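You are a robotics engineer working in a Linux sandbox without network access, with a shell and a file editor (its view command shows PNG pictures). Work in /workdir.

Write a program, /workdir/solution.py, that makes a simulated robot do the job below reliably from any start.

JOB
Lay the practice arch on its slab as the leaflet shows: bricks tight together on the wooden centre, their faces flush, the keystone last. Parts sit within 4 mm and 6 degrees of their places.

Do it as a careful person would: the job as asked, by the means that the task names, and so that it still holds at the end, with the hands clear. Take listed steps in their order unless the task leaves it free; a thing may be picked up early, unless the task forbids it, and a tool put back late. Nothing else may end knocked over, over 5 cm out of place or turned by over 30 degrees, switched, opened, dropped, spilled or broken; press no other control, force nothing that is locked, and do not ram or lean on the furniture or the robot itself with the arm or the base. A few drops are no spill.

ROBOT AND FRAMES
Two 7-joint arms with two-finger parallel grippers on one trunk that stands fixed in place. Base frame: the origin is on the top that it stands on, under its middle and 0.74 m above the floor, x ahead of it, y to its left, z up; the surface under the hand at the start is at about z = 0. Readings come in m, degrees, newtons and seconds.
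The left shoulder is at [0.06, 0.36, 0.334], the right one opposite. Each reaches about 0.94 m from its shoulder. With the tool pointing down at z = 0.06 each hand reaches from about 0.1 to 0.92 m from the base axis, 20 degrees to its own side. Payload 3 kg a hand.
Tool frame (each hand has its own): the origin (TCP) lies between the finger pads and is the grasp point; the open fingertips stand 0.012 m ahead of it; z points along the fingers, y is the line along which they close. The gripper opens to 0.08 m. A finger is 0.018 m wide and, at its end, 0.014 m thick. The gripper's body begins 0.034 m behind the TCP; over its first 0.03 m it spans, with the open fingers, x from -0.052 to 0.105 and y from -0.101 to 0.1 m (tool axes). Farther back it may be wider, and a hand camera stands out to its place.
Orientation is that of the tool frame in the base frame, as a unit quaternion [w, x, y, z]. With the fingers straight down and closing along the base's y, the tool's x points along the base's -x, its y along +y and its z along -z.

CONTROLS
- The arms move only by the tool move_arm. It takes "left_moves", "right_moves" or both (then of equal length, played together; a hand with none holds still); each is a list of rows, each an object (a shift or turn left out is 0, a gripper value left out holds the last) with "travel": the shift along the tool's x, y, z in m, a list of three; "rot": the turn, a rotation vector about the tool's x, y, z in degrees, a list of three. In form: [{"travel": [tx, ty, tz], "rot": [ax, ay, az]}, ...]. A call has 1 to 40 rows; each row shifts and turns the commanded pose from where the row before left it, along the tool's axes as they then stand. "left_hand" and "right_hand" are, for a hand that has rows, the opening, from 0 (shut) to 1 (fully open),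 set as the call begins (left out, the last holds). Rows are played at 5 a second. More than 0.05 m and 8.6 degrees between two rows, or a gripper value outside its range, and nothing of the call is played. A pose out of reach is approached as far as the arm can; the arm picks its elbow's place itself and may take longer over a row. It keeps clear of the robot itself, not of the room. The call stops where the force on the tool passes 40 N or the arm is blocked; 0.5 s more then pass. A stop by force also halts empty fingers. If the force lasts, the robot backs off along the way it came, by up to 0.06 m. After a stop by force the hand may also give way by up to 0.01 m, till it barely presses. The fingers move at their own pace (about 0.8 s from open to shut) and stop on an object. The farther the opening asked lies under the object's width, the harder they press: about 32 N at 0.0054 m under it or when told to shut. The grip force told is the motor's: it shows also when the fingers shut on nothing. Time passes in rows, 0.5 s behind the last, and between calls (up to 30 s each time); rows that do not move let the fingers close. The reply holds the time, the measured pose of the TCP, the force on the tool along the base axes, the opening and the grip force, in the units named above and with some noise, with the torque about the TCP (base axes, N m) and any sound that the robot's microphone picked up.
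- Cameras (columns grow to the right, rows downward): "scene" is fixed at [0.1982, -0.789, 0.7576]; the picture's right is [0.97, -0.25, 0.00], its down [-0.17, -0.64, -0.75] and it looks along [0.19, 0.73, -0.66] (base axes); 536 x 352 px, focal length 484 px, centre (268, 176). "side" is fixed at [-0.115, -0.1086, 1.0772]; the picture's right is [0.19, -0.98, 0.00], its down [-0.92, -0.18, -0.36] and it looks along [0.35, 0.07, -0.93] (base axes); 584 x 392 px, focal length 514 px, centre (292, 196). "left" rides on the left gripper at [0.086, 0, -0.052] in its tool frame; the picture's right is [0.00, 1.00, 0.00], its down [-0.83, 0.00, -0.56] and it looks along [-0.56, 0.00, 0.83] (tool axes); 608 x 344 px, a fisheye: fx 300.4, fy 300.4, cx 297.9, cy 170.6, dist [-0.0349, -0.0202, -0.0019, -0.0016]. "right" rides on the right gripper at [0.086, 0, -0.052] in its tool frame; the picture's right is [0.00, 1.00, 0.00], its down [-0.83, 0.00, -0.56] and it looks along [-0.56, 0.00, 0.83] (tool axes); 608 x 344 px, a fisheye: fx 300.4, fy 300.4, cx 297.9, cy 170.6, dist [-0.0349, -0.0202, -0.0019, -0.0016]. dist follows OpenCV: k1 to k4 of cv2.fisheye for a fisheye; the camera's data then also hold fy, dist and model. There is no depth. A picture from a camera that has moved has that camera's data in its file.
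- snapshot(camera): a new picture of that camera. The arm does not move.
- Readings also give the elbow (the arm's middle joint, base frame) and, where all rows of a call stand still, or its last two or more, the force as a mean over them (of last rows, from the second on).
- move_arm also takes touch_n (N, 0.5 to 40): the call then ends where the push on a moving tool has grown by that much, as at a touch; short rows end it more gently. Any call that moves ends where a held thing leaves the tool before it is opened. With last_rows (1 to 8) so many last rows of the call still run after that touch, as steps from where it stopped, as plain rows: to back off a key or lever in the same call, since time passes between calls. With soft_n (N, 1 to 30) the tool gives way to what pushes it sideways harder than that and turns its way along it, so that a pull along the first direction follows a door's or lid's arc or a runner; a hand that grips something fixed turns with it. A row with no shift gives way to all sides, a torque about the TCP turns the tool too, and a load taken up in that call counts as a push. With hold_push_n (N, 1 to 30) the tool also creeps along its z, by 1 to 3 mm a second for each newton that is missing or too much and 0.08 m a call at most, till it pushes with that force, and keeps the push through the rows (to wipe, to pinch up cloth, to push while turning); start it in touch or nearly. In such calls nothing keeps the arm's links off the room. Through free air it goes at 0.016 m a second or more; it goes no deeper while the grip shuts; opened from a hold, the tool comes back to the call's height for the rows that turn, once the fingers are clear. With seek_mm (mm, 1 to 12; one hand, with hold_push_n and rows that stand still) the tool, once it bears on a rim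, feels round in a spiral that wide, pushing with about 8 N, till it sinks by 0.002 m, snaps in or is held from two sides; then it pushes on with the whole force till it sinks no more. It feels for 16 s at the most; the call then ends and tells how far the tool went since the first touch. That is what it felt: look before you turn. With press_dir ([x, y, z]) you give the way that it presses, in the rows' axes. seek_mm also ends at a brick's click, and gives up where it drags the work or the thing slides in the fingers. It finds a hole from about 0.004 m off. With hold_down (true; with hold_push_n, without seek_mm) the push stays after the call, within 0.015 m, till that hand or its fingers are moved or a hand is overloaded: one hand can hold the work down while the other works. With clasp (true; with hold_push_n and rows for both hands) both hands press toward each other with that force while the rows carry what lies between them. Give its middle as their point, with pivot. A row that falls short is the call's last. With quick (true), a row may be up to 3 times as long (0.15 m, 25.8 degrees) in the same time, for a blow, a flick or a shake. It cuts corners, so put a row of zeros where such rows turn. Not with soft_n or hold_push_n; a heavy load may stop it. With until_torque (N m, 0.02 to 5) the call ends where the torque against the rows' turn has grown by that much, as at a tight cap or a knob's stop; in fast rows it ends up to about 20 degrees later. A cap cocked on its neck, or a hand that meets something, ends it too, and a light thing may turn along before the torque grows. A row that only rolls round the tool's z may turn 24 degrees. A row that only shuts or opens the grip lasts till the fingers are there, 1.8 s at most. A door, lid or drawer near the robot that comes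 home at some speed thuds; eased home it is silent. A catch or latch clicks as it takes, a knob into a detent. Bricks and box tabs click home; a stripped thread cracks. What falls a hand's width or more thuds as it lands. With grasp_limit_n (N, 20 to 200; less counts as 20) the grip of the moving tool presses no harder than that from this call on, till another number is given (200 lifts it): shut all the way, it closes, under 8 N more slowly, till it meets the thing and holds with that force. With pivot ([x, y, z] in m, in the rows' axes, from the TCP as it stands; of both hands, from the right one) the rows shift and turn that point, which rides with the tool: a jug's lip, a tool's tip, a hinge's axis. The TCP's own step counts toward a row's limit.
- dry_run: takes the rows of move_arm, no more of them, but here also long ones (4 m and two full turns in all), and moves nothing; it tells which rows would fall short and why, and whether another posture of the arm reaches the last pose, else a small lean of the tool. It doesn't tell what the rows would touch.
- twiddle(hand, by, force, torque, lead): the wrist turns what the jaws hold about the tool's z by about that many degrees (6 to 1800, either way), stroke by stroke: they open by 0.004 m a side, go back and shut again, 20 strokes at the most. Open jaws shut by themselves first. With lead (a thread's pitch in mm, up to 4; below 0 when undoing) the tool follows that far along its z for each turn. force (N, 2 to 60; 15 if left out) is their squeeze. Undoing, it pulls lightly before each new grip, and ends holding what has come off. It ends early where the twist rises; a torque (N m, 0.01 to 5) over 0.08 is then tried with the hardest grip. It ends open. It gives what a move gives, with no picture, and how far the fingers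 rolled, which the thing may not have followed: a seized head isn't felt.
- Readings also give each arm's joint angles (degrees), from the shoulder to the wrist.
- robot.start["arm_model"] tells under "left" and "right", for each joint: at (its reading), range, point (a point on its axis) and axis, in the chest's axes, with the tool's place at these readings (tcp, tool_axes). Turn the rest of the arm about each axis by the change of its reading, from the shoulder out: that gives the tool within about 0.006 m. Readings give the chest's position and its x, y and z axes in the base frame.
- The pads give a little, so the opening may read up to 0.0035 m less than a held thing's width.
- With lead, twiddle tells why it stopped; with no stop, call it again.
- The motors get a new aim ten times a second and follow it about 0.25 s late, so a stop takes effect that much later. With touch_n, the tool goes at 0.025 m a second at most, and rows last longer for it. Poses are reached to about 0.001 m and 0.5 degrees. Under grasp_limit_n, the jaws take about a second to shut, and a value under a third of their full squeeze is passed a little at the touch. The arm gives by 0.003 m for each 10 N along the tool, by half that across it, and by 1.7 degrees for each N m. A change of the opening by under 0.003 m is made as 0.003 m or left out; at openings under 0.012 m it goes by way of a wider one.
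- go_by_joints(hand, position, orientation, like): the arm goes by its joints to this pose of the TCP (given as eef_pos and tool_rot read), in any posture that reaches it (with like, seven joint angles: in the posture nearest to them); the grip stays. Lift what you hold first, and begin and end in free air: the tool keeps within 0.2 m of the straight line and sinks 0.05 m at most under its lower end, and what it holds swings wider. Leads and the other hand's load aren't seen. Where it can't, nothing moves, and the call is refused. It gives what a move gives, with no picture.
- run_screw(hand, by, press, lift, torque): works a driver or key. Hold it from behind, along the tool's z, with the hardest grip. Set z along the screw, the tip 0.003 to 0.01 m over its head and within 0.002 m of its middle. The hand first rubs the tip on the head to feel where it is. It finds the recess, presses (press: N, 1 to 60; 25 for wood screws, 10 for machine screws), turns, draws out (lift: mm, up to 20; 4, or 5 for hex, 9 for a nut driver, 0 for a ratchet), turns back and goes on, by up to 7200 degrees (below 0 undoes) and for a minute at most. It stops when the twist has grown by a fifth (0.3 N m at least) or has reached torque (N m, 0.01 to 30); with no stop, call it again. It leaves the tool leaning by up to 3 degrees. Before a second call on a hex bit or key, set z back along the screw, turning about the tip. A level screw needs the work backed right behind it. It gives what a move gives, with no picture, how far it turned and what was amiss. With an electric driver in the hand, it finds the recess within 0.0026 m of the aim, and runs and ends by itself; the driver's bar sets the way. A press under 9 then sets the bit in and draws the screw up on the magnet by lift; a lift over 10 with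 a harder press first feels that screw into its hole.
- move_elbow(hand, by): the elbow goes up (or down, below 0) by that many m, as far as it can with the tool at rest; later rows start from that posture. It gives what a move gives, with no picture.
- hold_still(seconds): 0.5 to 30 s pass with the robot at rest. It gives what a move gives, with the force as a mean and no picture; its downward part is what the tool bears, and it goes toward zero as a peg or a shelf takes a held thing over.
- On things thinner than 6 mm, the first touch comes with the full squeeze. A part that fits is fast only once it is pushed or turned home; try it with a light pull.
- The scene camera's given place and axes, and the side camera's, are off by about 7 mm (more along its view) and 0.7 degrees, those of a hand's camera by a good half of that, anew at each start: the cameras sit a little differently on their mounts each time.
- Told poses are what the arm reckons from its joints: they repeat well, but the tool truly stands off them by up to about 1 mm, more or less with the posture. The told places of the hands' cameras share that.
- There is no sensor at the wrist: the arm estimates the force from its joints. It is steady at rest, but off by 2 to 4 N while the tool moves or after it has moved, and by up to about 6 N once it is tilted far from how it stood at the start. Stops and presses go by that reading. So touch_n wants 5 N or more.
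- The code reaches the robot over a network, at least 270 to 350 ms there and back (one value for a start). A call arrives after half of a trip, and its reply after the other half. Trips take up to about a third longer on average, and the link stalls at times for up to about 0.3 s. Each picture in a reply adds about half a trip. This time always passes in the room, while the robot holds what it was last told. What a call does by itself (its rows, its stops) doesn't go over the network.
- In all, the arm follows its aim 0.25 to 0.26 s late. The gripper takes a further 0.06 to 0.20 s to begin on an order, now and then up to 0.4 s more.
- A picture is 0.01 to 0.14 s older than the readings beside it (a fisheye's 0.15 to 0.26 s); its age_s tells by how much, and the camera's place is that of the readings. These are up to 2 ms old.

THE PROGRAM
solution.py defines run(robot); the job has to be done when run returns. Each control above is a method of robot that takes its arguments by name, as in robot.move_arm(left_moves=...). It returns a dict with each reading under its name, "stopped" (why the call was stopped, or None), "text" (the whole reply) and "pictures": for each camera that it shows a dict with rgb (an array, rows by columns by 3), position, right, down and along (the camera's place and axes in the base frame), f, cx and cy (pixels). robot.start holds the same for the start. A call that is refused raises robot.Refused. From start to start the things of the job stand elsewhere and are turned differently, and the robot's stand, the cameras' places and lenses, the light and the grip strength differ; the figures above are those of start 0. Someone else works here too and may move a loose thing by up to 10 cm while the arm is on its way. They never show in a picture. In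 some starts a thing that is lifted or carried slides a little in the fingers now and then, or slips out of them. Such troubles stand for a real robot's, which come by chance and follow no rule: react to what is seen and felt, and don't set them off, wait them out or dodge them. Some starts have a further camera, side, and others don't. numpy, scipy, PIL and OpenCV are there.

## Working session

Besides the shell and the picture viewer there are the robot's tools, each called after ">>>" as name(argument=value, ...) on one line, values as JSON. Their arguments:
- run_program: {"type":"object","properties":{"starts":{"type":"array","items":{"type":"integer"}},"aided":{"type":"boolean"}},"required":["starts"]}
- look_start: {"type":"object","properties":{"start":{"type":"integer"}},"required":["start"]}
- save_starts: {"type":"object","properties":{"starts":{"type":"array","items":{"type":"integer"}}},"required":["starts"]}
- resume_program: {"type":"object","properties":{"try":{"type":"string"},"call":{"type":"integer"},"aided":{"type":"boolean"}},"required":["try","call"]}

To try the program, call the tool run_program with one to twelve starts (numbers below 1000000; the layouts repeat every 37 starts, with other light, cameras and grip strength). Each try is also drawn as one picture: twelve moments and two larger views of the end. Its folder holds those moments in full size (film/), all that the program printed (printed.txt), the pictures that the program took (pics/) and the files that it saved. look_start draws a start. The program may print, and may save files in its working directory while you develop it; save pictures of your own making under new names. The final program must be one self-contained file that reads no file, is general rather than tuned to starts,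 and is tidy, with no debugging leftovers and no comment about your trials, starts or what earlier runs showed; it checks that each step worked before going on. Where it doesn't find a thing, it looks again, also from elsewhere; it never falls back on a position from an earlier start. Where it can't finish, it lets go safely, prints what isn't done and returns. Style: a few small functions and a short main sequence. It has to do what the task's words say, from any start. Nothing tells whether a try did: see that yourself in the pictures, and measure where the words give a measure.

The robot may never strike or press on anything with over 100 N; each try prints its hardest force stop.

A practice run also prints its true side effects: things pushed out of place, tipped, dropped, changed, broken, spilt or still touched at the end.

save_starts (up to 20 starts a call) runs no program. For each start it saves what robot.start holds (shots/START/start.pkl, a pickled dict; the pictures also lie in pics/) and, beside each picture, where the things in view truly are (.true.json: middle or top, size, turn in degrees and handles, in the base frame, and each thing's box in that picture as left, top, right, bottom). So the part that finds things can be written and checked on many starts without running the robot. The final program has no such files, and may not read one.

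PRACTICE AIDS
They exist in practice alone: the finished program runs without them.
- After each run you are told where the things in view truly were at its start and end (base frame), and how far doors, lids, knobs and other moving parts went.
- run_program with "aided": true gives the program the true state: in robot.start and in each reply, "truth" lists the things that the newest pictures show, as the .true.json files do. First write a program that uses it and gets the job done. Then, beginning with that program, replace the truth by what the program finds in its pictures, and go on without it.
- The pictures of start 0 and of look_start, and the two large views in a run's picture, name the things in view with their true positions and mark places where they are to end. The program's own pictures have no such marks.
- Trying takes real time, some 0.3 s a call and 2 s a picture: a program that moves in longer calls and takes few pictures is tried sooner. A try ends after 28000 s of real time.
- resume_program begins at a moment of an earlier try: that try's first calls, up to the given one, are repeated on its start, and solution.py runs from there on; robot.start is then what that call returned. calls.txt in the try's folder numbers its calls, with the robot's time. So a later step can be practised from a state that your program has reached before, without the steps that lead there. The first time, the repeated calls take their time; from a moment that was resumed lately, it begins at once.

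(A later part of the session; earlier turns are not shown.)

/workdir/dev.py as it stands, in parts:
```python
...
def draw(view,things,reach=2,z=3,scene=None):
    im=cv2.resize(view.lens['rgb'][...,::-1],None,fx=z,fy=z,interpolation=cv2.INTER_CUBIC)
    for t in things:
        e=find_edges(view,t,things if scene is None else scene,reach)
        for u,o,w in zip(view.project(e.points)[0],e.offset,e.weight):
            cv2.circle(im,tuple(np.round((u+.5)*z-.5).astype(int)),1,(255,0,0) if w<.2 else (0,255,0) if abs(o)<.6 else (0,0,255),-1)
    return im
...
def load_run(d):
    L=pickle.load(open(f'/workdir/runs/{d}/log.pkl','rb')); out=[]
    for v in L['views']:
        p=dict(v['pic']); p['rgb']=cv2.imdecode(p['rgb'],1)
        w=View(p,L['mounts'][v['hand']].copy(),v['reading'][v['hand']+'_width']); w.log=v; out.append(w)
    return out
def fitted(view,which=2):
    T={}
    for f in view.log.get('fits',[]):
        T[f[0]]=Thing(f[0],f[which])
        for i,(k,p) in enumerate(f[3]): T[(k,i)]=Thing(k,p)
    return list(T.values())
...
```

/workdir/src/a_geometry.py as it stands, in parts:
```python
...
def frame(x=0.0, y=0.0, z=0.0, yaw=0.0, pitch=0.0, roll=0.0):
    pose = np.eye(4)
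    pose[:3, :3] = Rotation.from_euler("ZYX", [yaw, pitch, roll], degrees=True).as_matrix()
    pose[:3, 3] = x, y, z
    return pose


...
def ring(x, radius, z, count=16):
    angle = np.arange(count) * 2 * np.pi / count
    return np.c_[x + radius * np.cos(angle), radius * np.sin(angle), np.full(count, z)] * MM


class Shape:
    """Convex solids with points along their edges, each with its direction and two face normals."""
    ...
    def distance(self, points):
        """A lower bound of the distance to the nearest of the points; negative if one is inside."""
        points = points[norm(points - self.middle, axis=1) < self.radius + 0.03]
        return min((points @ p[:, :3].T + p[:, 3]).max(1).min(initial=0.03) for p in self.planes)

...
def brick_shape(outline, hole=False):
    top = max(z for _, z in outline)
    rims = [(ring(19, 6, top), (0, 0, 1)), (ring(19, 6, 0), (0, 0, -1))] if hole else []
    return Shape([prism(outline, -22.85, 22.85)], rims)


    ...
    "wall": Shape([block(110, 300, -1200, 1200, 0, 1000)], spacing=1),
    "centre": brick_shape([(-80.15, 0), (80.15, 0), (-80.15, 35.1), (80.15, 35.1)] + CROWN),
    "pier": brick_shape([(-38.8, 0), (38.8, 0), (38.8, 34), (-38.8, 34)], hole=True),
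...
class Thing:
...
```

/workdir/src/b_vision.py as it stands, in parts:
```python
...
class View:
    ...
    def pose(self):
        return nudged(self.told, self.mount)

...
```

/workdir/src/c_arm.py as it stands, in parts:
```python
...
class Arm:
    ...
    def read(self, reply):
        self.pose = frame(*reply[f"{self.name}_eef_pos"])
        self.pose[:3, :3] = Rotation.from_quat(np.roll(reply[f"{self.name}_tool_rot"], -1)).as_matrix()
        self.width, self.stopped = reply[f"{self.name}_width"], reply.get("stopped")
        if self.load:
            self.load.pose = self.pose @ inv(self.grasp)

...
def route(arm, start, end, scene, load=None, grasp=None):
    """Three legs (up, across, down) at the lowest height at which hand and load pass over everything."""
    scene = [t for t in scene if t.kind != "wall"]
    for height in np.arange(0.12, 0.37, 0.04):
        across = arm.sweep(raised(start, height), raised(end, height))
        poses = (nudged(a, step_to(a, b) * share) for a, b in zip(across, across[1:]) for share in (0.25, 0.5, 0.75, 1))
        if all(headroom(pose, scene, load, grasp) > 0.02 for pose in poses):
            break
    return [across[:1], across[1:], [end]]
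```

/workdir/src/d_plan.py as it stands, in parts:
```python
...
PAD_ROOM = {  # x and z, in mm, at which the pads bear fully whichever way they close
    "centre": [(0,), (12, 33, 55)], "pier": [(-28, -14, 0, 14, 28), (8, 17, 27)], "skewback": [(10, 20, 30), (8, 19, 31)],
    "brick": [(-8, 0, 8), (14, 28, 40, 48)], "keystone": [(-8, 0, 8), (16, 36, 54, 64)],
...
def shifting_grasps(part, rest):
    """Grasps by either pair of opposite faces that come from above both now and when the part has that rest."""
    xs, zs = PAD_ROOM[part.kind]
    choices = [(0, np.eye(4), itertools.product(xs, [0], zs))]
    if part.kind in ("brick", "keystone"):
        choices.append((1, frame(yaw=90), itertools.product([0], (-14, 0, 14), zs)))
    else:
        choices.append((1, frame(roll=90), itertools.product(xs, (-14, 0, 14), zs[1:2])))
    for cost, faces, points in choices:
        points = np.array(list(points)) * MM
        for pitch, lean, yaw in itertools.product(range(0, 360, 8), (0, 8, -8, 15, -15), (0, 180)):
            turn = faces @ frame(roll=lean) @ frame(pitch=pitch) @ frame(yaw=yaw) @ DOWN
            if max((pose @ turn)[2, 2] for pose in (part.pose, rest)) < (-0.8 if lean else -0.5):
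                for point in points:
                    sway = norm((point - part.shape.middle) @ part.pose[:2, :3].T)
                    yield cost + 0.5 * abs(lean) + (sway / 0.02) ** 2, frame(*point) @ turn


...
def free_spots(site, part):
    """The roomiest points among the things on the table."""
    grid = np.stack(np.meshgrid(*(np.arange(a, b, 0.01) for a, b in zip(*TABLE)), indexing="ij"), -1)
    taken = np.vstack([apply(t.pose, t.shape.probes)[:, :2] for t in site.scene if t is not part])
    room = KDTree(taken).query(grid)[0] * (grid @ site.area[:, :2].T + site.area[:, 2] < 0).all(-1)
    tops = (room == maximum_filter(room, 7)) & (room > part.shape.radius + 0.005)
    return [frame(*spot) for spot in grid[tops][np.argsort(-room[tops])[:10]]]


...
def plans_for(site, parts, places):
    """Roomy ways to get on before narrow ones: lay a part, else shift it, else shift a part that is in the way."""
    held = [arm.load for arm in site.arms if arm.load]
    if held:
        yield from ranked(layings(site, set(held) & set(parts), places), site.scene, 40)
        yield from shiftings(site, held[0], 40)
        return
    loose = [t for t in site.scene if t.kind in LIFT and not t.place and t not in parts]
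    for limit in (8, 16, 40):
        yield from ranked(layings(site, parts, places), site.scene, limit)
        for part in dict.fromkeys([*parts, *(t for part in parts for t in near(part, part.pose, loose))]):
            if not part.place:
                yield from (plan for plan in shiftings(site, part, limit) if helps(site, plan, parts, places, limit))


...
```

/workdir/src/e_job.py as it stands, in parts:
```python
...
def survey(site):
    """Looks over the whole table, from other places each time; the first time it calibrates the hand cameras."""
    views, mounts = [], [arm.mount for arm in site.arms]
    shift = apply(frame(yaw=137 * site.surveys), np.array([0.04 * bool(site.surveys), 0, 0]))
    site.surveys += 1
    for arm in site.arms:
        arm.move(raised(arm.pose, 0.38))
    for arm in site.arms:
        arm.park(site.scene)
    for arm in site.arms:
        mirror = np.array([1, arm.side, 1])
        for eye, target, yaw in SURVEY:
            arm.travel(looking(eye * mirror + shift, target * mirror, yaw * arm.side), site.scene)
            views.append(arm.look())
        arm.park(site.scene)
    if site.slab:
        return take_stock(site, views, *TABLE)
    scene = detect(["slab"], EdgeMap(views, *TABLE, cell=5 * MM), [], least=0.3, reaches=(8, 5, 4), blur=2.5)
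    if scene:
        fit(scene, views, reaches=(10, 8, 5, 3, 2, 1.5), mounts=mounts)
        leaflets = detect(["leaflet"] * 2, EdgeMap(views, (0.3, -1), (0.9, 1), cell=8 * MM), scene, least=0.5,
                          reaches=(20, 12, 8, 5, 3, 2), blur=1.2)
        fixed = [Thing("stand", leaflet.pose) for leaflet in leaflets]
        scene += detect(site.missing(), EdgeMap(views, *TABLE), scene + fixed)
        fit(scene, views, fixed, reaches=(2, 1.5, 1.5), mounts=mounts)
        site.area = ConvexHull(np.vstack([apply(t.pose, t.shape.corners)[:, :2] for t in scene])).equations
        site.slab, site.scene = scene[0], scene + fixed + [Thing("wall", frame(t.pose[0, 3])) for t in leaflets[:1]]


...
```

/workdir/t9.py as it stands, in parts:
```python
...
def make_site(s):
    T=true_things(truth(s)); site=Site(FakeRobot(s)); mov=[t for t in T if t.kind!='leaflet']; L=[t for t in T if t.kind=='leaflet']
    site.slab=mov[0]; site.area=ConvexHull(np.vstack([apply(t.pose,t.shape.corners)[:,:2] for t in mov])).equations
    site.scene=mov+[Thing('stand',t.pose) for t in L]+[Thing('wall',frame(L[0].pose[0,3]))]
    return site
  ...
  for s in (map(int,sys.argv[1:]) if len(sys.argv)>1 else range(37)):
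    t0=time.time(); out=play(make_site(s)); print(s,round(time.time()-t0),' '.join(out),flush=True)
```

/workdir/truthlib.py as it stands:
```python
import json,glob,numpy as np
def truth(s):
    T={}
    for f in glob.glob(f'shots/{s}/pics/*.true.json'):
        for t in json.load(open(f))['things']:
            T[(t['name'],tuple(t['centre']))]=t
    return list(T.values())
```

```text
9 2 cL1 pR3 [pierL2 L0 y [0.37 0.41]>[0.42 0.39]] pL4 sR2 sR4 bR1 bL3 bL0 bL3 bL4 [brickL0 L0 y [ 0.18 -0.25]>[ 0.2  -0.28]] bL5 kL0
10 11 cR2 pL2 pL5 sR0 [skewbackR5 L8 y [ 0.49 -0.2 ]>[ 0.49 -0.17]] sR1 bL1 bR1 bL0 bR0 bR0 bR0 kL2
11 2 cL7 pL4 [pierR5 L0 y [ 0.23 -0.41]>[0.09 0.02]] pR2 sR0 sR0 bL1 bR1 bR1 bL2 bR4 bL5 kR1
12 4 [centreL1 L0 y [ 0.48 -0.07]>[ 0.16 -0.26]] cL0 pR2 [pierL3 L0 y [0.49 0.18]>[ 0.16 -0.26]] pL2 sR4 [skewbackR6 L0 y [0.39 0.23]>[0.12 0.06]] sR1 bR1 bL1 bL0 bR1 bR2 bL5 kL2
13 2 cR2 pL2 pR3 sL0 sR6 bL1 bR1 bL0 bR1 bL0 bL6 kR0
14 9 cR4 pR2 pL3 sL0 [skewbackR9 L0 y [ 0.5  -0.26]>[ 0.49 -0.42]] sR0 bL1 bR1 bL0 bR1 bL2 [brickR1 L0 y [0.29 0.32]>[0.15 0.17]] bR0 kL0
15 1 cL3 pR5 pL8 sL0 sR1 bL1 bR2 bL3 bR3 bL4 bR7 kR0
16 29 cL0 pR3 pL4 sL1 [keystoneR0 L0 X [ 0.47 -0.04]>[0.47 0.16]] sL2 bR1 bR5 bR5 [brickL1 L0 X [0.49 0.08]>[0.48 0.06]] bR4 [brickR0 L0 X [0.23 0.13]>[0.1  0.08]] bL2 [brickR1 L0 y [ 0.4  -0.19]>[0.1  0.08]] bR0 [keystoneL0 L0 X [0.47 0.16]>[ 0.09 -0.09]] kR4
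17 3 [centreR1 L8 y [0.42 0.07]>[0.15 0.2 ]] cR0 pL5 pL5 sR3 sL4 bR1 bL1 bR1 bR1 bL2 [brickR1 L0 y [0.28 0.25]>[0.03 0.13]] bR3 kL1
18 5 **centre[ 0.47 -0.03]** pL4 [pierR1 L0 y [0.37 0.19]>[0.35 0.29]] pR3 sR2 [skewbackR3 L8 y [ 0.42 -0.32]>[ 0.44 -0.33]] sR2 bL1 bL2 bR0 bR1 bL2 bR3 kL2
19 8 cL7 pL2 [pierL2 L0 y [ 0.28 -0.39]>[0.53 0.31]] pL5 sR1 [skewbackR9 L8 y [ 0.47 -0.19]>[ 0.47 -0.17]] sR0 bL1 bL1 bR0 bR1 bR0 [brickL1 L0 X [ 0.23 -0.06]>[0.45 0.3 ]] bL0 kR5
20 7 cR4 pR7 [pierR1 L8 y [ 0.45 -0.37]>[0.14 0.11]] pR5 sL1 [skewbackR13 L0 y [ 0.15 -0.49]>[ 0.23 -0.55]] [skewbackR2 L0 y [ 0.23 -0.55]>[ 0.43 -0.46]] sR0 bL1 bR5 bR0 bL3 bR6 [brickR0 L0 y [ 0.4  -0.58]>[ 0.36 -0.59]] bR6 kL3
21 2 cR0 pL7 pL7 sR0 sL3 bR1 bL1 bL1 bR2 bL2 bR2 kR0
22 13 [centreR1 L15 y [0.43 0.12]>[0.1  0.37]] cR1 [pierL6 L0 y [0.26 0.45]>[0.02 0.13]] pR6 [pierR4 L0 y [ 0.31 -0.09]>[ 0.29 -0.08]] pR6 sL0 sR6 bR1 bR4 bR0 bR4 [brickR1 L0 y [0.2  0.24]>[-0.03  0.23]] bR0 [brickR1 L0 y [ 0.43 -0.2 ]>[-0.03  0.23]] bR0 kR1
23 10 [centreR14 L0 y [ 0.18 -0.52]>[ 0.3  -0.88]] cR0 pR2 pR6 sR2 sR5 bR1 bR6 bR4 [brickR1 L0 X [ 0.47 -0.45]>[ 0.5  -0.43]] bR3 bR4 [brickL4 L8 y [ 0.24 -0.4 ]>[ 0.25 -0.15]] bR5 kR0
24 1 cR0 pR2 pL4 sL1 sL4 bR1 bL1 bL0 bL0 bL1 bR2 kR0
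25 4 [centreR7 L8 y [ 0.5  -0.33]>[0.23 0.05]] cR0 pL2 [pierR3 L0 y [ 0.47 -0.47]>[0.5 0.1]] pR3 sR0 sR5 bL1 bR4 bL2 bR8 bR8 [brickR5 L0 y [ 0.19 -0.5 ]>[ 0.17 -0.52]] bR7 kL0
26 2 cL0 pR2 pL2 sR0 sL4 bL1 bL2 bL0 bL6 bL5 [brickL0 L0 X [0.49 0.11]>[0.46 0.28]] bL0 kR0
27 7 [centreR4 L8 y [ 0.47 -0.34]>[ 0.19 -0.63]] cR3 pL2 pR8 sL0 sR2 bL1 bR1 bR0 [brickR1 L0 X [ 0.46 -0.2 ]>[0.11 0.01]] bR2 [brickL1 L0 X [ 0.24 -0.31]>[ 0.11 -0.28]] bL3 bL14 [keystoneR5 L0 y [ 0.26 -0.52]>[ 0.27 -0.75]] kR7
28 1 cL0 pR2 pL4 sR2 sR2 bR1 bL2 bR1 bR2 bR1 [brickL0 L0 y [ 0.19 -0.17]>[ 0.11 -0.04]] bL1 kL4
29 11 [centreL0 L8 y [ 0.47 -0.08]>[ 0.18 -0.3 ]] cL1 [pierL1 L0 y [0.59 0.12]>[0.62 0.14]] pL2 [pierL8 L8 y [ 0.27 -0.43]>[ 0.18 -0.3 ]] pL5 sR0 sR7 bL1 bR4 bL0 bR3 bR1 bL4 kL0
30 2 cL4 pR2 [pierL0 L0 y [0.46 0.28]>[0.47 0.27]] pL2 sR0 sL0 bR1 bL1 bL0 bL2 bR4 bL5 [keystoneR0 L0 y [ 0.24 -0.02]>[0.1  0.04]] kR0
31 2 cL0 pR2 pR5 sR0 sR5 bR1 bL2 bL6 bR7 [brickL0 L0 X [ 0.24 -0.12]>[ 0.13 -0.01]] bR0 [brickR0 L0 y [0.1  0.17]>[0.08 0.18]] bR0 kL6
32 2 [centreL1 L8 y [ 0.49 -0.05]>[ 0.13 -0.26]] cL0 pR5 [pierL0 L0 y [0.5  0.25]>[0.5  0.29]] pL3 sR0 sL2 bR1 bR1 bL0 bL1 bL0 bR6 [keystoneR3 L0 X [0.49 0.1 ]>[0.33 0.31]] kR1
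33 2 [centreL3 L8 y [ 0.47 -0.12]>[ 0.2  -0.38]] cL3 pL4 pR6 sR0 [skewbackL1 L0 y [ 0.11 -0.2 ]>[ 0.07 -0.22]] sL1 bL1 bL4 bL0 bL2 bR2 bR2 kR2
34 3 [centreL4 L8 y [ 0.49 -0.03]>[ 0.17 -0.15]] cL0 pR2 [pierL1 L0 y [0.51 0.23]>[0.51 0.27]] pL4 sL0 sR2 bR1 bR1 bL1 bR4 [brickL0 L0 y [ 0.2  -0.27]>[ 0.2  -0.29]] bL0 [brickR1 L0 X [ 0.32 -0.43]>[ 0.33 -0.45]] bR4 kL0
35 25 **centre[ 0.49 -0.02]** pR2 pL4 sR0 sR0 bR1 bR2 bL0 bL1 bL0 bL4 [keystoneR0 L0 X [ 0.39 -0.17]>[ 0.41 -0.3 ]] kR5
36 3 cR0 pL5 pL5 sL2 sL4 bR1 bL3 bR4 [brickR0 L0 y [0.22 0.3 ]>[0.06 0.13]] bR0 [brickR0 L0 y [0.2  0.16]>[0.06 0.14]] bR0 [brickL0 L0 X [ 0.24 -0.  ]>[ 0.11 -0.06]] bL1 kR0
```

```bash
cd /workdir && python - <<'E'
p='src/a_geometry.py'; s=open(p).read()
s=s.replace('''    "centre": brick_shape(''','''    "pillar": Shape([np.vstack([ring(0, 72, 0, 12), ring(0, 72, 400, 12)])], spacing=0.04),
    "centre": brick_shape(''')
open(p,'w').write(s)
p='src/d_plan.py'; s=open(p).read()
s=s.replace('''"centre": [(0,), (12, 33, 55)]''','''"centre": [(-20, 0, 20), (12, 33, 52, 60, 65)]''')
s=s.replace('''                    yield cost + 0.5 * abs(lean) + (sway / 0.02) ** 2, frame(*point) @ turn''','''                    shallow = max(0, part.shape.distance(point[None]) + 0.008)
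                    yield cost + 0.5 * abs(lean) + (sway / 0.02) ** 2 + (shallow / 0.004) ** 2, frame(*point) @ turn''')
s=s.replace("for limit in (8, 16, 40):","for limit in (12, 40):")
s=s.replace('''    room = KDTree(taken).query(grid)[0] * (grid @ site.area[:, :2].T + site.area[:, 2] < 0).all(-1)
''','''    room = KDTree(taken).query(grid)[0] * (grid @ site.area[:, :2].T + site.area[:, 2] < 0).all(-1)
    for arm in site.arms:
        room *= (grid[..., 0] > 0.12) & (norm(grid - arm.shoulder[:2], axis=-1) > 0.22)
''')
open(p,'w').write(s)
p='src/e_job.py'; s=open(p).read()
s=s.replace('''        site.slab, site.scene = scene[0], scene + fixed + [Thing("wall", frame(t.pose[0, 3])) for t in leaflets[:1]]
''','''        fixed += [Thing("wall", frame(t.pose[0, 3])) for t in leaflets[:1]]
        site.slab, site.scene = scene[0], scene + fixed + [Thing("pillar", frame(*arm.shoulder[:2])) for arm in site.arms]
''')
open(p,'w').write(s)
p='src/c_arm.py'; s=open(p).read()
s=s.replace('''if t.kind != "wall"]''','''if t.kind not in ("wall", "pillar")]''')
open(p,'w').write(s)
p='t9.py'; s=open(p).read()
s=s.replace("[Thing('wall',frame(L[0].pose[0,3]))]","[Thing('wall',frame(L[0].pose[0,3]))]+[Thing('pillar',frame(*a.shoulder[:2])) for a in site.arms]")
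s=s.replace("print(s,round(time.time()-t0),' '.join(out),flush=True)","print(s,round(time.time()-t0),' '.join(o for o in out if len(o)>4 or int(o[2:])>7),flush=True)")
open(p,'w').write(s)
E
sh build.sh; export OMP_NUM_THREADS=1; python -c "import dev"; (timeout 560 python t9.py $(seq 0 2 36) > v/t9a.txt 2>&1 &) ; timeout 560 python t9.py $(seq 1 2 36) > v/t9b.txt 2>&1; sleep 5; sort -n v/t9a.txt v/t9b.txt
```

```text
1154 solution.py
0 2 bR9 bL12 [brickR1 L0 y [ 0.41 -0.3 ]>[ 0.44 -0.25]]
1 1 pR8 bR8 bR10
2 13 [pierL4 L0 y [ 0.14 -0.22]>[ 0.13 -0.15]] [skewbackL14 L0 y [0.19 0.27]>[0.28 0.31]] [keystoneR9 L0 X [ 0.66 -0.2 ]>[ 0.55 -0.33]]
3 2 cR8 pR9 [brickL0 L0 y [ 0.19 -0.27]>[ 0.18 -0.12]] bL11 [brickR7 L0 X [ 0.14 -0.51]>[ 0.13 -0.75]]
4 3 [pierR2 L0 y [ 0.47 -0.34]>[ 0.32 -0.49]] bR10 [brickR6 L0 X [ 0.15 -0.47]>[ 0.33 -0.52]] bR8
5 19 [pierR2 L0 y [0.4 0.2]>[0.4  0.23]] sR27
6 5 cR8 [pierR6 L8 y [ 0.41 -0.27]>[ 0.4  -0.29]] [brickL0 L0 X [0.47 0.09]>[0.43 0.3 ]]
7 2 [brickL2 L0 y [ 0.32 -0.25]>[ 0.46 -0.1 ]] bR12
8 3 [centreR0 L0 y [ 0.45 -0.08]>[ 0.52 -0.26]] [pierL0 L0 y [ 0.24 -0.29]>[ 0.46 -0.01]] sL10 bR10
9 2 pL11 [brickL1 L0 y [ 0.18 -0.25]>[0.13 0.04]]
10 3 [skewbackR5 L8 y [ 0.49 -0.2 ]>[ 0.49 -0.17]]
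11 1 pL11
12 38 cR11 [pierL3 L0 y [0.49 0.18]>[0.13 0.06]] **skewback[0.39 0.23]**
13 2 [brickR6 L0 y [ 0.23 -0.41]>[ 0.33 -0.41]]
14 3 [skewbackR9 L0 y [ 0.5  -0.26]>[ 0.49 -0.42]] bR10 [brickL0 L0 X [ 0.15 -0.25]>[ 0.13 -0.15]]
15 1 pL8
16 34 [pierR7 L0 y [0.23 0.32]>[0.13 0.15]] [keystoneR0 L0 X [ 0.47 -0.04]>[0.47 0.16]] [brickL1 L0 X [0.49 0.08]>[0.48 0.06]] [brickR0 L0 X [0.23 0.13]>[0.13 0.12]] [brickR1 L0 y [ 0.4  -0.19]>[0.13 0.12]] [keystoneL0 L0 X [0.47 0.16]>[ 0.13 -0.11]]
17 29 cR23 **skewback[0.21 0.33]** bR12
18 7 **centre[ 0.47 -0.03]** pR10 [skewbackR3 L8 y [ 0.42 -0.32]>[ 0.44 -0.33]]
19 3 pL10 [skewbackR9 L8 y [ 0.47 -0.19]>[ 0.47 -0.17]] bR11
20 14 [pierR1 L8 y [ 0.45 -0.37]>[0.14 0.11]] sL20 [brickR1 L0 y [0.28 0.04]>[0.13 0.1 ]] bR10 [brickL7 L0 y [ 0.23 -0.37]>[0.43 0.12]] [keystoneL1 L0 y [ 0.22 -0.27]>[0.43 0.12]]
21 2 
23 6 [centreR8 L0 y [ 0.18 -0.52]>[ 0.2  -0.53]] cR10 bR10 [brickR1 L0 X [ 0.47 -0.45]>[ 0.5  -0.43]] [brickL8 L0 X [ 0.24 -0.4 ]>[ 0.25 -0.15]]
25 5 [centreR3 L8 y [ 0.5  -0.33]>[0.23 0.05]] [pierR3 L0 y [ 0.47 -0.47]>[0.5 0.1]] bL8 bR8 bR8 bR9
27 7 [centreR2 L8 y [ 0.47 -0.34]>[ 0.19 -0.63]] pR8 [brickR1 L0 X [ 0.46 -0.2 ]>[0.13 0.03]] [brickL1 L0 X [ 0.24 -0.31]>[0.13 0.03]] [brickR8 L0 y [ 0.14 -0.52]>[ 0.44 -0.73]] kR10
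29 7 [keystoneL0 L0 y [0.46 0.06]>[0.45 0.09]] cR12 [pierR3 L0 y [0.59 0.12]>[0.15 0.14]] [pierL8 L8 y [ 0.27 -0.43]>[0.45 0.19]] [brickR0 L0 X [0.18 0.24]>[0.27 0.21]] bR9
31 4 [brickL0 L0 X [ 0.24 -0.12]>[ 0.13 -0.01]] [brickL3 L0 y [ 0.34 -0.28]>[ 0.13 -0.01]]
33 6 **centre[ 0.47 -0.12]** [skewbackL1 L0 y [ 0.11 -0.2 ]>[0.21 0.01]]
35 24 **centre[ 0.49 -0.02]** [brickR1 L0 X [0.14 0.23]>[ 0.49 -0.29]] [keystoneR0 L0 X [ 0.39 -0.17]>[ 0.41 -0.3 ]] kL10
```

>>> run_program(starts=[1,2,7,13,24,28], aided=true)

```text
start 1: the program ran to its end; ended at 1690 s after 853 calls; force stops 0; side effects: arch centre is still touched; picture: runs/010_start1/film.png
truly, at the start (base frame, m): arch slab middle [0.364, -0.049, 0.045], turned -88.0 degrees; arch centre middle [0.468, -0.005, 0.034], turned -88.0 degrees; pier brick middle [0.487, 0.291, 0.017], turned 108.0 degrees; skewback middle [0.131, 0.026, 0.019], turned -22.0 degrees; pier brick middle [0.566, -0.304, 0.017], turned -126.0 degrees; skewback middle [0.453, -0.284, 0.019], turned 26.0 degrees; arch brick middle [0.215, 0.135, 0.028], turned 71.0 degrees; arch brick middle [0.344, 0.197, 0.028], turned 81.0 degrees; arch brick middle [0.221, 0.215, 0.028], turned 5.0 degrees; arch brick middle [0.222, -0.074, 0.028], turned -26.0 degrees; arch brick middle [0.24, 0.065, 0.028], turned -175.0 degrees; arch brick middle [0.122, -0.155, 0.028], turned 50.0 degrees; keystone middle [0.221, -0.233, 0.036], turned 4.0 degrees; leaflet middle [0.631, -0.027, 0.133], turned -92.0 degrees; filling collar middle [0.377, 0.41, 0.01], turned 0.0 degrees
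truly, at the end (base frame, m): arch slab middle [0.364, -0.049, 0.045], turned -88.0 degrees; arch centre middle [0.312, 0.747, 0.366], turned 12.0 degrees; pier brick middle [0.487, 0.291, 0.017], turned 108.0 degrees; skewback middle [0.131, 0.026, 0.019], turned -22.0 degrees; pier brick middle [0.566, -0.304, 0.017], turned -126.0 degrees; skewback middle [0.453, -0.284, 0.019], turned 26.0 degrees; arch brick middle [0.215, 0.135, 0.028], turned 71.0 degrees; arch brick middle [0.344, 0.197, 0.028], turned 81.0 degrees; arch brick middle [0.221, 0.215, 0.028], turned 5.0 degrees; arch brick middle [0.222, -0.074, 0.028], turned -26.0 degrees; arch brick middle [0.24, 0.065, 0.028], turned -175.0 degrees; arch brick middle [0.122, -0.155, 0.028], turned 50.0 degrees; keystone middle [0.221, -0.233, 0.036], turned 4.0 degrees; mould plate middle [0.352, 0.715, 0.049], turned -90.0 degrees; mould wall middle [0.459, 0.84, 0.025], turned -88.0 degrees; mould wall middle [0.467, 0.59, 0.025], turned 92.0 degrees
the slab is no longer where it was
the slab is no longer where it was
the slab is no longer where it was
the slab is no longer where it was
the slab is no longer where it was
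the slab is no longer where it was
the slab is no longer where it was
the slab is no longer where it was
the slab is no longer where it was
the slab is no longer where it was
the slab is no longer where it was
the slab is no longer where it was
the slab is no longer where it was
the slab is no longer where it was
the slab is no longer where it was
the slab is no longer where it was
the slab is no longer where it was
the slab is no longer where it was
the slab is no longer where it was
the slab is no longer where it was
the slab is no longer where it was
the slab is no longer where it was
the slab is no longer where it was
the slab is no longer where it was
the slab is no longer where it was
the slab is no longer where it was
the slab is no longer where it was
the slab is no longer where it was
the slab is no longer where it was
the slab is no longer where it was
the slab is no longer where it was
the slab is no longer where it was
the slab is no longer where it was
the slab is no longer where it was
the slab is no longer where it was
the slab is no longer where it was
the slab is no longer where it was
the slab is no longer where it was
the slab is no longer where it was
Not laid: centre +0, pier +1, pier -1, skewback +1, skewback -1, brick +3, brick -3, brick +2, brick -2, brick +1, brick -1, keystone +0

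start 2: the program ran to its end; ended at 1605 s after 873 calls; force stops 0; side effects: arch centre is still touched; picture: runs/010_start2/film.png
truly, at the start (base frame, m): arch slab middle [0.352, -0.032, 0.045], turned -91.0 degrees; arch centre middle [0.465, -0.028, 0.034], turned -83.0 degrees; pier brick middle [0.421, 0.258, 0.017], turned -49.0 degrees; skewback middle [0.188, 0.274, 0.019], turned 51.0 degrees; pier brick middle [0.143, -0.218, 0.017], turned 157.0 degrees; skewback middle [0.475, -0.201, 0.019], turned 26.0 degrees; arch brick middle [0.336, 0.21, 0.028], turned -15.0 degrees; arch brick middle [0.45, 0.155, 0.028], turned -9.0 degrees; arch brick middle [0.208, 0.023, 0.028], turned 110.0 degrees; arch brick middle [0.214, -0.072, 0.028], turned 51.0 degrees; arch brick middle [0.382, -0.445, 0.028], turned -64.0 degrees; arch brick middle [0.31, -0.364, 0.028], turned 105.0 degrees; keystone middle [0.659, -0.205, 0.036], turned -59.0 degrees; leaflet middle [0.63, 0.083, 0.133], turned -90.0 degrees; filling collar middle [0.377, 0.41, 0.01], turned 0.0 degrees; wing nut middle [0.372, 0.505, 0.012], turned -10.0 degrees
truly, at the end (base frame, m): arch slab middle [0.352, -0.032, 0.045], turned -91.0 degrees; arch centre middle [0.312, -0.748, 0.367], turned 168.0 degrees; pier brick middle [0.421, 0.258, 0.017], turned -49.0 degrees; skewback middle [0.188, 0.274, 0.019], turned 51.0 degrees; pier brick middle [0.143, -0.218, 0.017], turned 157.0 degrees; skewback middle [0.475, -0.201, 0.019], turned 26.0 degrees; arch brick middle [0.336, 0.21, 0.028], turned -15.0 degrees; arch brick middle [0.45, 0.155, 0.028], turned -9.0 degrees; arch brick middle [0.208, 0.023, 0.028], turned 110.0 degrees; arch brick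 middle [0.214, -0.072, 0.028], turned 51.0 degrees; arch brick middle [0.382, -0.445, 0.028], turned -64.0 degrees; arch brick middle [0.31, -0.364, 0.028], turned 105.0 degrees; keystone middle [0.659, -0.205, 0.036], turned -59.0 degrees; mould plate middle [0.352, 0.715, 0.049], turned -90.0 degrees; divider middle [0.272, 0.921, 0.031], turned -90.0 degrees; mould wall middle [0.459, 0.84, 0.025], turned -88.0 degrees
the slab is no longer where it was
the slab is no longer where it was
the slab is no longer where it was
the slab is no longer where it was
the slab is no longer where it was
the slab is no longer where it was
the slab is no longer where it was
the slab is no longer where it was
the slab is no longer where it was
the slab is no longer where it was
the slab is no longer where it was
the slab is no longer where it was
the slab is no longer where it was
the slab is no longer where it was
the slab is no longer where it was
the slab is no longer where it was
the slab is no longer where it was
the slab is no longer where it was
the slab is no longer where it was
the slab is no longer where it was
the slab is no longer where it was
the slab is no longer where it was
the slab is no longer where it was
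the slab is no longer where it was
the slab is no longer where it was
the slab is no longer where it was
the slab is no longer where it was
the slab is no longer where it was
the slab is no longer where it was
the slab is no longer where it was
the slab is no longer where it was
the slab is no longer where it was
the slab is no longer where it was
the slab is no longer where it was
the slab is no longer where it was
the slab is no longer where it was
the slab is no longer where it was
the slab is no longer where it was
the slab is no longer where it was
CRASH Refused('it found no way there; nothing moved')

start 7: the program ran to its end; ended at 1795 s after 912 calls; force stops 0; side effects: arch centre is still touched; picture: runs/010_start7/film.png
truly, at the start (base frame, m): arch slab middle [0.325, -0.011, 0.045], turned -98.0 degrees; arch centre middle [0.449, -0.063, 0.034], turned -87.0 degrees; pier brick middle [0.463, 0.128, 0.017], turned 174.0 degrees; skewback middle [0.147, 0.199, 0.019], turned 1.0 degrees; pier brick middle [0.476, -0.382, 0.017], turned -70.0 degrees; skewback middle [0.065, -0.108, 0.019], turned -73.0 degrees; arch brick middle [0.181, 0.051, 0.028], turned -61.0 degrees; arch brick middle [0.459, 0.233, 0.028], turned -172.0 degrees; arch brick middle [0.352, 0.233, 0.028], turned -127.0 degrees; arch brick middle [0.319, -0.246, 0.028], turned 80.0 degrees; arch brick middle [0.081, -0.21, 0.028], turned -89.0 degrees; arch brick middle [0.249, -0.349, 0.028], turned -130.0 degrees; keystone middle [0.451, -0.225, 0.036], turned 35.0 degrees; leaflet middle [0.641, -0.025, 0.133], turned -90.0 degrees; filling collar middle [0.377, 0.41, 0.01], turned 0.0 degrees
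truly, at the end (base frame, m): arch slab middle [0.325, -0.011, 0.045], turned -98.0 degrees; arch centre middle [0.311, -0.748, 0.369], turned 168.0 degrees; pier brick middle [0.463, 0.128, 0.017], turned 174.0 degrees; skewback middle [0.147, 0.199, 0.019], turned 1.0 degrees; pier brick middle [0.476, -0.382, 0.017], turned -70.0 degrees; skewback middle [0.065, -0.108, 0.019], turned -73.0 degrees; arch brick middle [0.181, 0.051, 0.028], turned -61.0 degrees; arch brick middle [0.459, 0.233, 0.028], turned -172.0 degrees; arch brick middle [0.352, 0.233, 0.028], turned -127.0 degrees; arch brick middle [0.319, -0.246, 0.028], turned 80.0 degrees; arch brick middle [0.081, -0.21, 0.028], turned -89.0 degrees; arch brick middle [0.249, -0.349, 0.028], turned -130.0 degrees; keystone middle [0.451, -0.225, 0.036], turned 35.0 degrees; mould plate middle [0.352, 0.715, 0.049], turned -90.0 degrees; divider middle [0.272, 0.921, 0.031], turned -90.0 degrees; mould wall middle [0.459, 0.84, 0.025], turned -89.0 degrees
the slab is no longer where it was
the slab is no longer where it was
the slab is no longer where it was
the slab is no longer where it was
the slab is no longer where it was
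the slab is no longer where it was
the slab is no longer where it was
the slab is no longer where it was
the slab is no longer where it was
the slab is no longer where it was
the slab is no longer where it was
the slab is no longer where it was
the slab is no longer where it was
the slab is no longer where it was
the slab is no longer where it was
the slab is no longer where it was
the slab is no longer where it was
the slab is no longer where it was
the slab is no longer where it was
the slab is no longer where it was
the slab is no longer where it was
the slab is no longer where it was
the slab is no longer where it was
the slab is no longer where it was
the slab is no longer where it was
the slab is no longer where it was
the slab is no longer where it was
the slab is no longer where it was
the slab is no longer where it was
the slab is no longer where it was
the slab is no longer where it was
the slab is no longer where it was
the slab is no longer where it was
the slab is no longer where it was
the slab is no longer where it was
the slab is no longer where it was
the slab is no longer where it was
the slab is no longer where it was
the slab is no longer where it was
Not laid: centre +0, pier +1, pier -1, skewback +1, skewback -1, brick +3, brick -3, brick +2, brick -2, brick +1, brick -1, keystone +0

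start 13: the program ran to its end; ended at 1330 s after 900 calls; force stops 0; side effects: arch centre is still touched; picture: runs/010_start13/film.png
truly, at the start (base frame, m): arch slab middle [0.22, 0.109, 0.045], turned -1.0 degrees; arch centre middle [0.485, -0.066, 0.034], turned -81.0 degrees; pier brick middle [0.503, 0.263, 0.017], turned -180.0 degrees; skewback middle [0.459, 0.158, 0.019], turned 96.0 degrees; pier brick middle [0.505, -0.34, 0.017], turned 136.0 degrees; skewback middle [0.327, -0.022, 0.019], turned 23.0 degrees; arch brick middle [0.255, -0.121, 0.028], turned -172.0 degrees; arch brick middle [0.24, 0.302, 0.028], turned 83.0 degrees; arch brick middle [0.371, 0.265, 0.028], turned -161.0 degrees; arch brick middle [0.102, -0.159, 0.028], turned 161.0 degrees; arch brick middle [0.231, -0.408, 0.028], turned 116.0 degrees; arch brick middle [0.262, -0.272, 0.028], turned 40.0 degrees; keystone middle [0.409, -0.197, 0.036], turned -142.0 degrees; leaflet middle [0.647, -0.021, 0.133], turned -89.0 degrees; filling collar middle [0.377, 0.41, 0.01], turned 0.0 degrees
truly, at the end (base frame, m): arch slab middle [0.22, 0.109, 0.045], turned -1.0 degrees; arch centre middle [0.307, -0.748, 0.359], turned 168.0 degrees; pier brick middle [0.503, 0.263, 0.017], turned -180.0 degrees; skewback middle [0.459, 0.158, 0.019], turned 96.0 degrees; pier brick middle [0.505, -0.34, 0.017], turned 136.0 degrees; skewback middle [0.327, -0.022, 0.019], turned 23.0 degrees; arch brick middle [0.255, -0.121, 0.028], turned -172.0 degrees; arch brick middle [0.24, 0.302, 0.028], turned 83.0 degrees; arch brick middle [0.371, 0.265, 0.028], turned -161.0 degrees; arch brick middle [0.102, -0.159, 0.028], turned 161.0 degrees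; arch brick middle [0.231, -0.408, 0.028], turned 116.0 degrees; arch brick middle [0.262, -0.272, 0.028], turned 40.0 degrees; keystone middle [0.409, -0.197, 0.036], turned -142.0 degrees; mould plate middle [0.352, 0.715, 0.049], turned -90.0 degrees; divider middle [0.272, 0.921, 0.031], turned -90.0 degrees; mould wall middle [0.459, 0.84, 0.025], turned -88.0 degrees
the slab is no longer where it was
the slab is no longer where it was
the slab is no longer where it was
the slab is no longer where it was
the slab is no longer where it was
the slab is no longer where it was
the slab is no longer where it was
the slab is no longer where it was
the slab is no longer where it was
the slab is no longer where it was
the slab is no longer where it was
the slab is no longer where it was
the slab is no longer where it was
the slab is no longer where it was
the slab is no longer where it was
the slab is no longer where it was
the slab is no longer where it was
the slab is no longer where it was
the slab is no longer where it was
the slab is no longer where it was
the slab is no longer where it was
the slab is no longer where it was
the slab is no longer where it was
the slab is no longer where it was
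the slab is no longer where it was
the slab is no longer where it was
the slab is no longer where it was
the slab is no longer where it was
the slab is no longer where it was
the slab is no longer where it was
the slab is no longer where it was
the slab is no longer where it was
the slab is no longer where it was
the slab is no longer where it was
the slab is no longer where it was
the slab is no longer where it was
the slab is no longer where it was
the slab is no longer where it was
the slab is no longer where it was
CRASH Refused('it found no way there; nothing moved')

start 24: the program ran to its end; ended at 1624 s after 853 calls; force stops 0; side effects: arch centre is still touched; picture: runs/010_start24/film.png
truly, at the start (base frame, m): arch slab middle [0.335, -0.009, 0.045], turned -97.0 degrees; arch centre middle [0.473, -0.093, 0.034], turned -81.0 degrees; pier brick middle [0.392, 0.294, 0.017], turned -103.0 degrees; skewback middle [0.502, 0.287, 0.019], turned 16.0 degrees; pier brick middle [0.511, -0.416, 0.017], turned -152.0 degrees; skewback middle [0.09, -0.164, 0.019], turned 2.0 degrees; arch brick middle [0.101, 0.151, 0.028], turned -83.0 degrees; arch brick middle [0.187, 0.044, 0.028], turned -99.0 degrees; arch brick middle [0.19, -0.048, 0.028], turned 16.0 degrees; arch brick middle [0.264, -0.316, 0.028], turned 170.0 degrees; arch brick middle [0.114, -0.038, 0.028], turned 125.0 degrees; arch brick middle [0.218, -0.225, 0.028], turned -90.0 degrees; keystone middle [0.4, -0.258, 0.036], turned -95.0 degrees; leaflet middle [0.637, 0.004, 0.133], turned -86.0 degrees; filling collar middle [0.377, 0.41, 0.01], turned 0.0 degrees
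truly, at the end (base frame, m): arch slab middle [0.335, -0.009, 0.045], turned -97.0 degrees; arch centre middle [0.31, -0.747, 0.368], turned -12.0 degrees; pier brick middle [0.392, 0.294, 0.017], turned -103.0 degrees; skewback middle [0.502, 0.287, 0.019], turned 16.0 degrees; pier brick middle [0.511, -0.416, 0.017], turned -152.0 degrees; skewback middle [0.09, -0.164, 0.019], turned 2.0 degrees; arch brick middle [0.101, 0.151, 0.028], turned -83.0 degrees; arch brick middle [0.187, 0.044, 0.028], turned -99.0 degrees; arch brick middle [0.19, -0.048, 0.028], turned 16.0 degrees; arch brick middle [0.264, -0.316, 0.028], turned 170.0 degrees; arch brick middle [0.114, -0.038, 0.028], turned 125.0 degrees; arch brick middle [0.218, -0.225, 0.028], turned -90.0 degrees; keystone middle [0.4, -0.258, 0.036], turned -95.0 degrees; mould plate middle [0.352, 0.715, 0.049], turned -90.0 degrees; divider middle [0.272, 0.921, 0.031], turned -90.0 degrees; mould wall middle [0.459, 0.84, 0.025], turned -88.0 degrees
the slab is no longer where it was
the slab is no longer where it was
the slab is no longer where it was
the slab is no longer where it was
the slab is no longer where it was
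the centre is not seen in the fingers
the slab is no longer where it was
the slab is no longer where it was
the slab is no longer where it was
the slab is no longer where it was
the slab is no longer where it was
the slab is no longer where it was
the slab is no longer where it was
the slab is no longer where it was
the slab is no longer where it was
the slab is no longer where it was
the slab is no longer where it was
the slab is no longer where it was
the slab is no longer where it was
the slab is no longer where it was
the slab is no longer where it was
the slab is no longer where it was
the slab is no longer where it was
the slab is no longer where it was
the slab is no longer where it was
the slab is no longer where it was
the slab is no longer where it was
the slab is no longer where it was
the slab is no longer where it was
the slab is no longer where it was
the slab is no longer where it was
the slab is no longer where it was
the slab is no longer where it was
the slab is no longer where it was
the slab is no longer where it was
the slab is no longer where it was
the slab is no longer where it was
the slab is no longer where it was
the slab is no longer where it was
Not laid: centre +0, pier +1, pier -1, skewback +1, skewback -1, brick +3, brick -3, brick +2, brick -2, brick +1, brick -1, keystone +0

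start 28: the program ran to its end; ended at 1556 s after 848 calls; force stops 0; side effects: arch centre is still touched; picture: runs/010_start28/film.png
truly, at the start (base frame, m): arch slab middle [0.342, -0.034, 0.045], turned -86.0 degrees; arch centre middle [0.459, -0.014, 0.034], turned -89.0 degrees; pier brick middle [0.387, 0.265, 0.017], turned -130.0 degrees; skewback middle [0.269, 0.235, 0.019], turned -171.0 degrees; pier brick middle [0.533, -0.29, 0.017], turned -107.0 degrees; skewback middle [0.377, -0.33, 0.019], turned -96.0 degrees; arch brick middle [0.129, -0.007, 0.028], turned 73.0 degrees; arch brick middle [0.172, 0.059, 0.028], turned 9.0 degrees; arch brick middle [0.293, 0.33, 0.028], turned -52.0 degrees; arch brick middle [0.193, -0.169, 0.028], turned 57.0 degrees; arch brick middle [0.198, -0.077, 0.028], turned 118.0 degrees; arch brick middle [0.544, -0.185, 0.028], turned -110.0 degrees; keystone middle [0.233, -0.332, 0.036], turned 17.0 degrees; leaflet middle [0.637, 0.075, 0.133], turned -93.0 degrees
truly, at the end (base frame, m): arch slab middle [0.342, -0.034, 0.045], turned -86.0 degrees; arch centre middle [0.313, 0.748, 0.366], turned 12.0 degrees; pier brick middle [0.387, 0.265, 0.017], turned -130.0 degrees; skewback middle [0.269, 0.235, 0.019], turned -171.0 degrees; pier brick middle [0.533, -0.29, 0.017], turned -107.0 degrees; skewback middle [0.377, -0.33, 0.019], turned -96.0 degrees; arch brick middle [0.129, -0.007, 0.028], turned 73.0 degrees; arch brick middle [0.172, 0.059, 0.028], turned 9.0 degrees; arch brick middle [0.293, 0.33, 0.028], turned -52.0 degrees; arch brick middle [0.193, -0.169, 0.028], turned 57.0 degrees; arch brick middle [0.198, -0.077, 0.028], turned 118.0 degrees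; arch brick middle [0.544, -0.185, 0.028], turned -110.0 degrees; keystone middle [0.233, -0.332, 0.036], turned 17.0 degrees; mould plate middle [0.352, 0.715, 0.049], turned -90.0 degrees; mould wall middle [0.459, 0.84, 0.025], turned -88.0 degrees; leaflet middle [0.641, 0.715, 0.133], turned -90.0 degrees
the slab is no longer where it was
the slab is no longer where it was
the centre is not seen in the fingers
the slab is no longer where it was
the slab is no longer where it was
the slab is no longer where it was
the slab is no longer where it was
the centre is not seen in the fingers
the slab is no longer where it was
the slab is no longer where it was
the slab is no longer where it was
the slab is no longer where it was
the slab is no longer where it was
the slab is no longer where it was
the slab is no longer where it was
the slab is no longer where it was
the slab is no longer where it was
the slab is no longer where it was
the slab is no longer where it was
the slab is no longer where it was
the slab is no longer where it was
the slab is no longer where it was
the slab is no longer where it was
the slab is no longer where it was
the slab is no longer where it was
the slab is no longer where it was
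the slab is no longer where it was
the slab is no longer where it was
the slab is no longer where it was
the slab is no longer where it was
the slab is no longer where it was
the slab is no longer where it was
the slab is no longer where it was
the slab is no longer where it was
the slab is no longer where it was
the slab is no longer where it was
the slab is no longer where it was
the slab is no longer where it was
the slab is no longer where it was
Not laid: centre +0, pier +1, pier -1, skewback +1, skewback -1, brick +3, brick -3, brick +2, brick -2, brick +1, brick -1, keystone +0
```

```bash
cd /workdir && head -24 runs/010_start1/log.txt | cut -c1-170; tail -12 runs/010_start2/log.txt | cut -c1-200; python - <<'E'
from dev import *
ims=[]
for s in (1,13):
    V=load_run(f'010_start{s}'); ims.append(draw(V[13],fitted(V[13]),z=1.5))
cv2.imwrite('v/a.png',np.vstack(ims))
E
```

```text
   0.0 c0 v-1 PLAN none
  93.1 c42 v9 PLAN left centre [ 0.468 -0.005  0.   ] -> [ 0.364 -0.049  0.027] ('centre', 0) cost 1.2 grasp [ 0.  0. 50.] lean/pitch [0. 8.] x [-1.   0.  -0.1]
 131.3 c46 v10 refit centre (-0.6 0.6 0.8 | -0.0 0.0 -0.0) rating 0.53 n1 [0.   0.92] [  0. 104.] z 0.8
 135.2 c47 v10    mv left F [-1.1, 0.0, -0.2] w 0.0541 0.1 q [  6  26  32 132 -18  22 -37] elbow z 0.5869
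 136.7 c49 v11 refit centre (-0.2 0.1 0.1 | 0.0 0.0 -0.1) rating 0.84 n1 [0.71 0.87] [ 15. 192.] z 0.9
 139.8 c50 v11    mv left F [-0.8, -0.4, 0.0] w 0.0541 0.0 q [ 11  32  26 129 -23  18 -34] elbow z 0.5631
 141.7 c51 v11    mv left F [-0.6, -0.5, 0.6] w 0.046 39.1 q [ 11  32  26 129 -23  18 -34] elbow z 0.5631
 144.7 c54 v12    truth arch centre [0.469, -0.004, 0.084] -88.0 0
 144.7 c54 v12 refit centre (1.1 0.9 0.3 | -0.2 -0.2 0.2) rating 0.69 n1 [0.5  0.78] [15. 67.] z 51.2
 149.5 c58 v13    truth arch centre [0.453, -0.046, 0.19] -87.0 0
 149.5 c58 v13 refit centre (0.0 0.0 0.0 | 0.1 -0.1 0.0) rating 0.66 n1 [0.5  0.74] [15. 67.] z 157.3
 149.5 c58 v13 refit slab (0.4 0.8 -0.0 | -0.0 0.0 -0.1) rating 0.65 n1 [0.28 0.73] [  5. 157.] z -0.0
 149.5 c58 v13 AIM centre (0.2 90.0 130.5 | -0.1 -0.3 0.3)
 154.6 c62 v14    truth arch centre [0.364, -0.048, 0.1] -88.0 0
 154.6 c62 v14 refit centre (-2.7 0.1 -0.2 | 0.3 -1.7 0.0) rating 0.48 n8 [0.   0.72] [ 0. 61.] z 66.7
 154.6 c62 v14 refit slab (-2.5 -0.4 0.2 | 0.0 0.0 -0.4) rating 0.07 n1 [0.06 0.08] [ 33. 234.] z 0.2
 154.6 c62 v14 TROUBLE the slab is no longer where it was
 160.4 c67 v15    truth arch centre [0.394, 0.002, 0.247] -120.0 18
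 167.0 c71 v16    truth arch centre [0.305, -0.049, 0.247] 0.0 18
 176.6 c75 v17    truth arch centre [0.419, -0.072, 0.246] 151.0 19
 176.6 c75 v17 refit skewback (0.1 -0.2 0.2 | -0.0 0.0 0.2) rating 0.83 n1 [0.85 0.85] [ 98. 190.] z 0.2
 176.6 c75 v17 refit keystone (-0.2 -0.1 -0.0 | -0.0 0.0 0.1) rating 0.70 n1 [0.72 0.7 ] [ 82. 222.] z -0.0
 176.6 c75 v17 refit brick (0.2 0.0 0.5 | 0.0 -0.0 -0.1) rating 0.77 n1 [0.82 0.76] [ 78. 182.] z 0.5
 176.6 c75 v17 refit brick (0.2 -0.4 0.5 | 0.0 0.0 -0.3) rating 0.75 n1 [0.81 0.74] [ 68. 151.] z 0.5
                                      like=[-57, -15, 0, 130, 0, 65, -45]))
                                      ^^^^^^^^^^^^^^^^^^^^^^^^^^^^^^^^^^^^
  File "solution.py", line 1113, in call
    r = getattr(self._r, name)(**k)
           ~~~~~~~~~~~~^^
Refused: it found no way there; nothing moved

1604.2 c872 v204 real 2086 cpu 302
```

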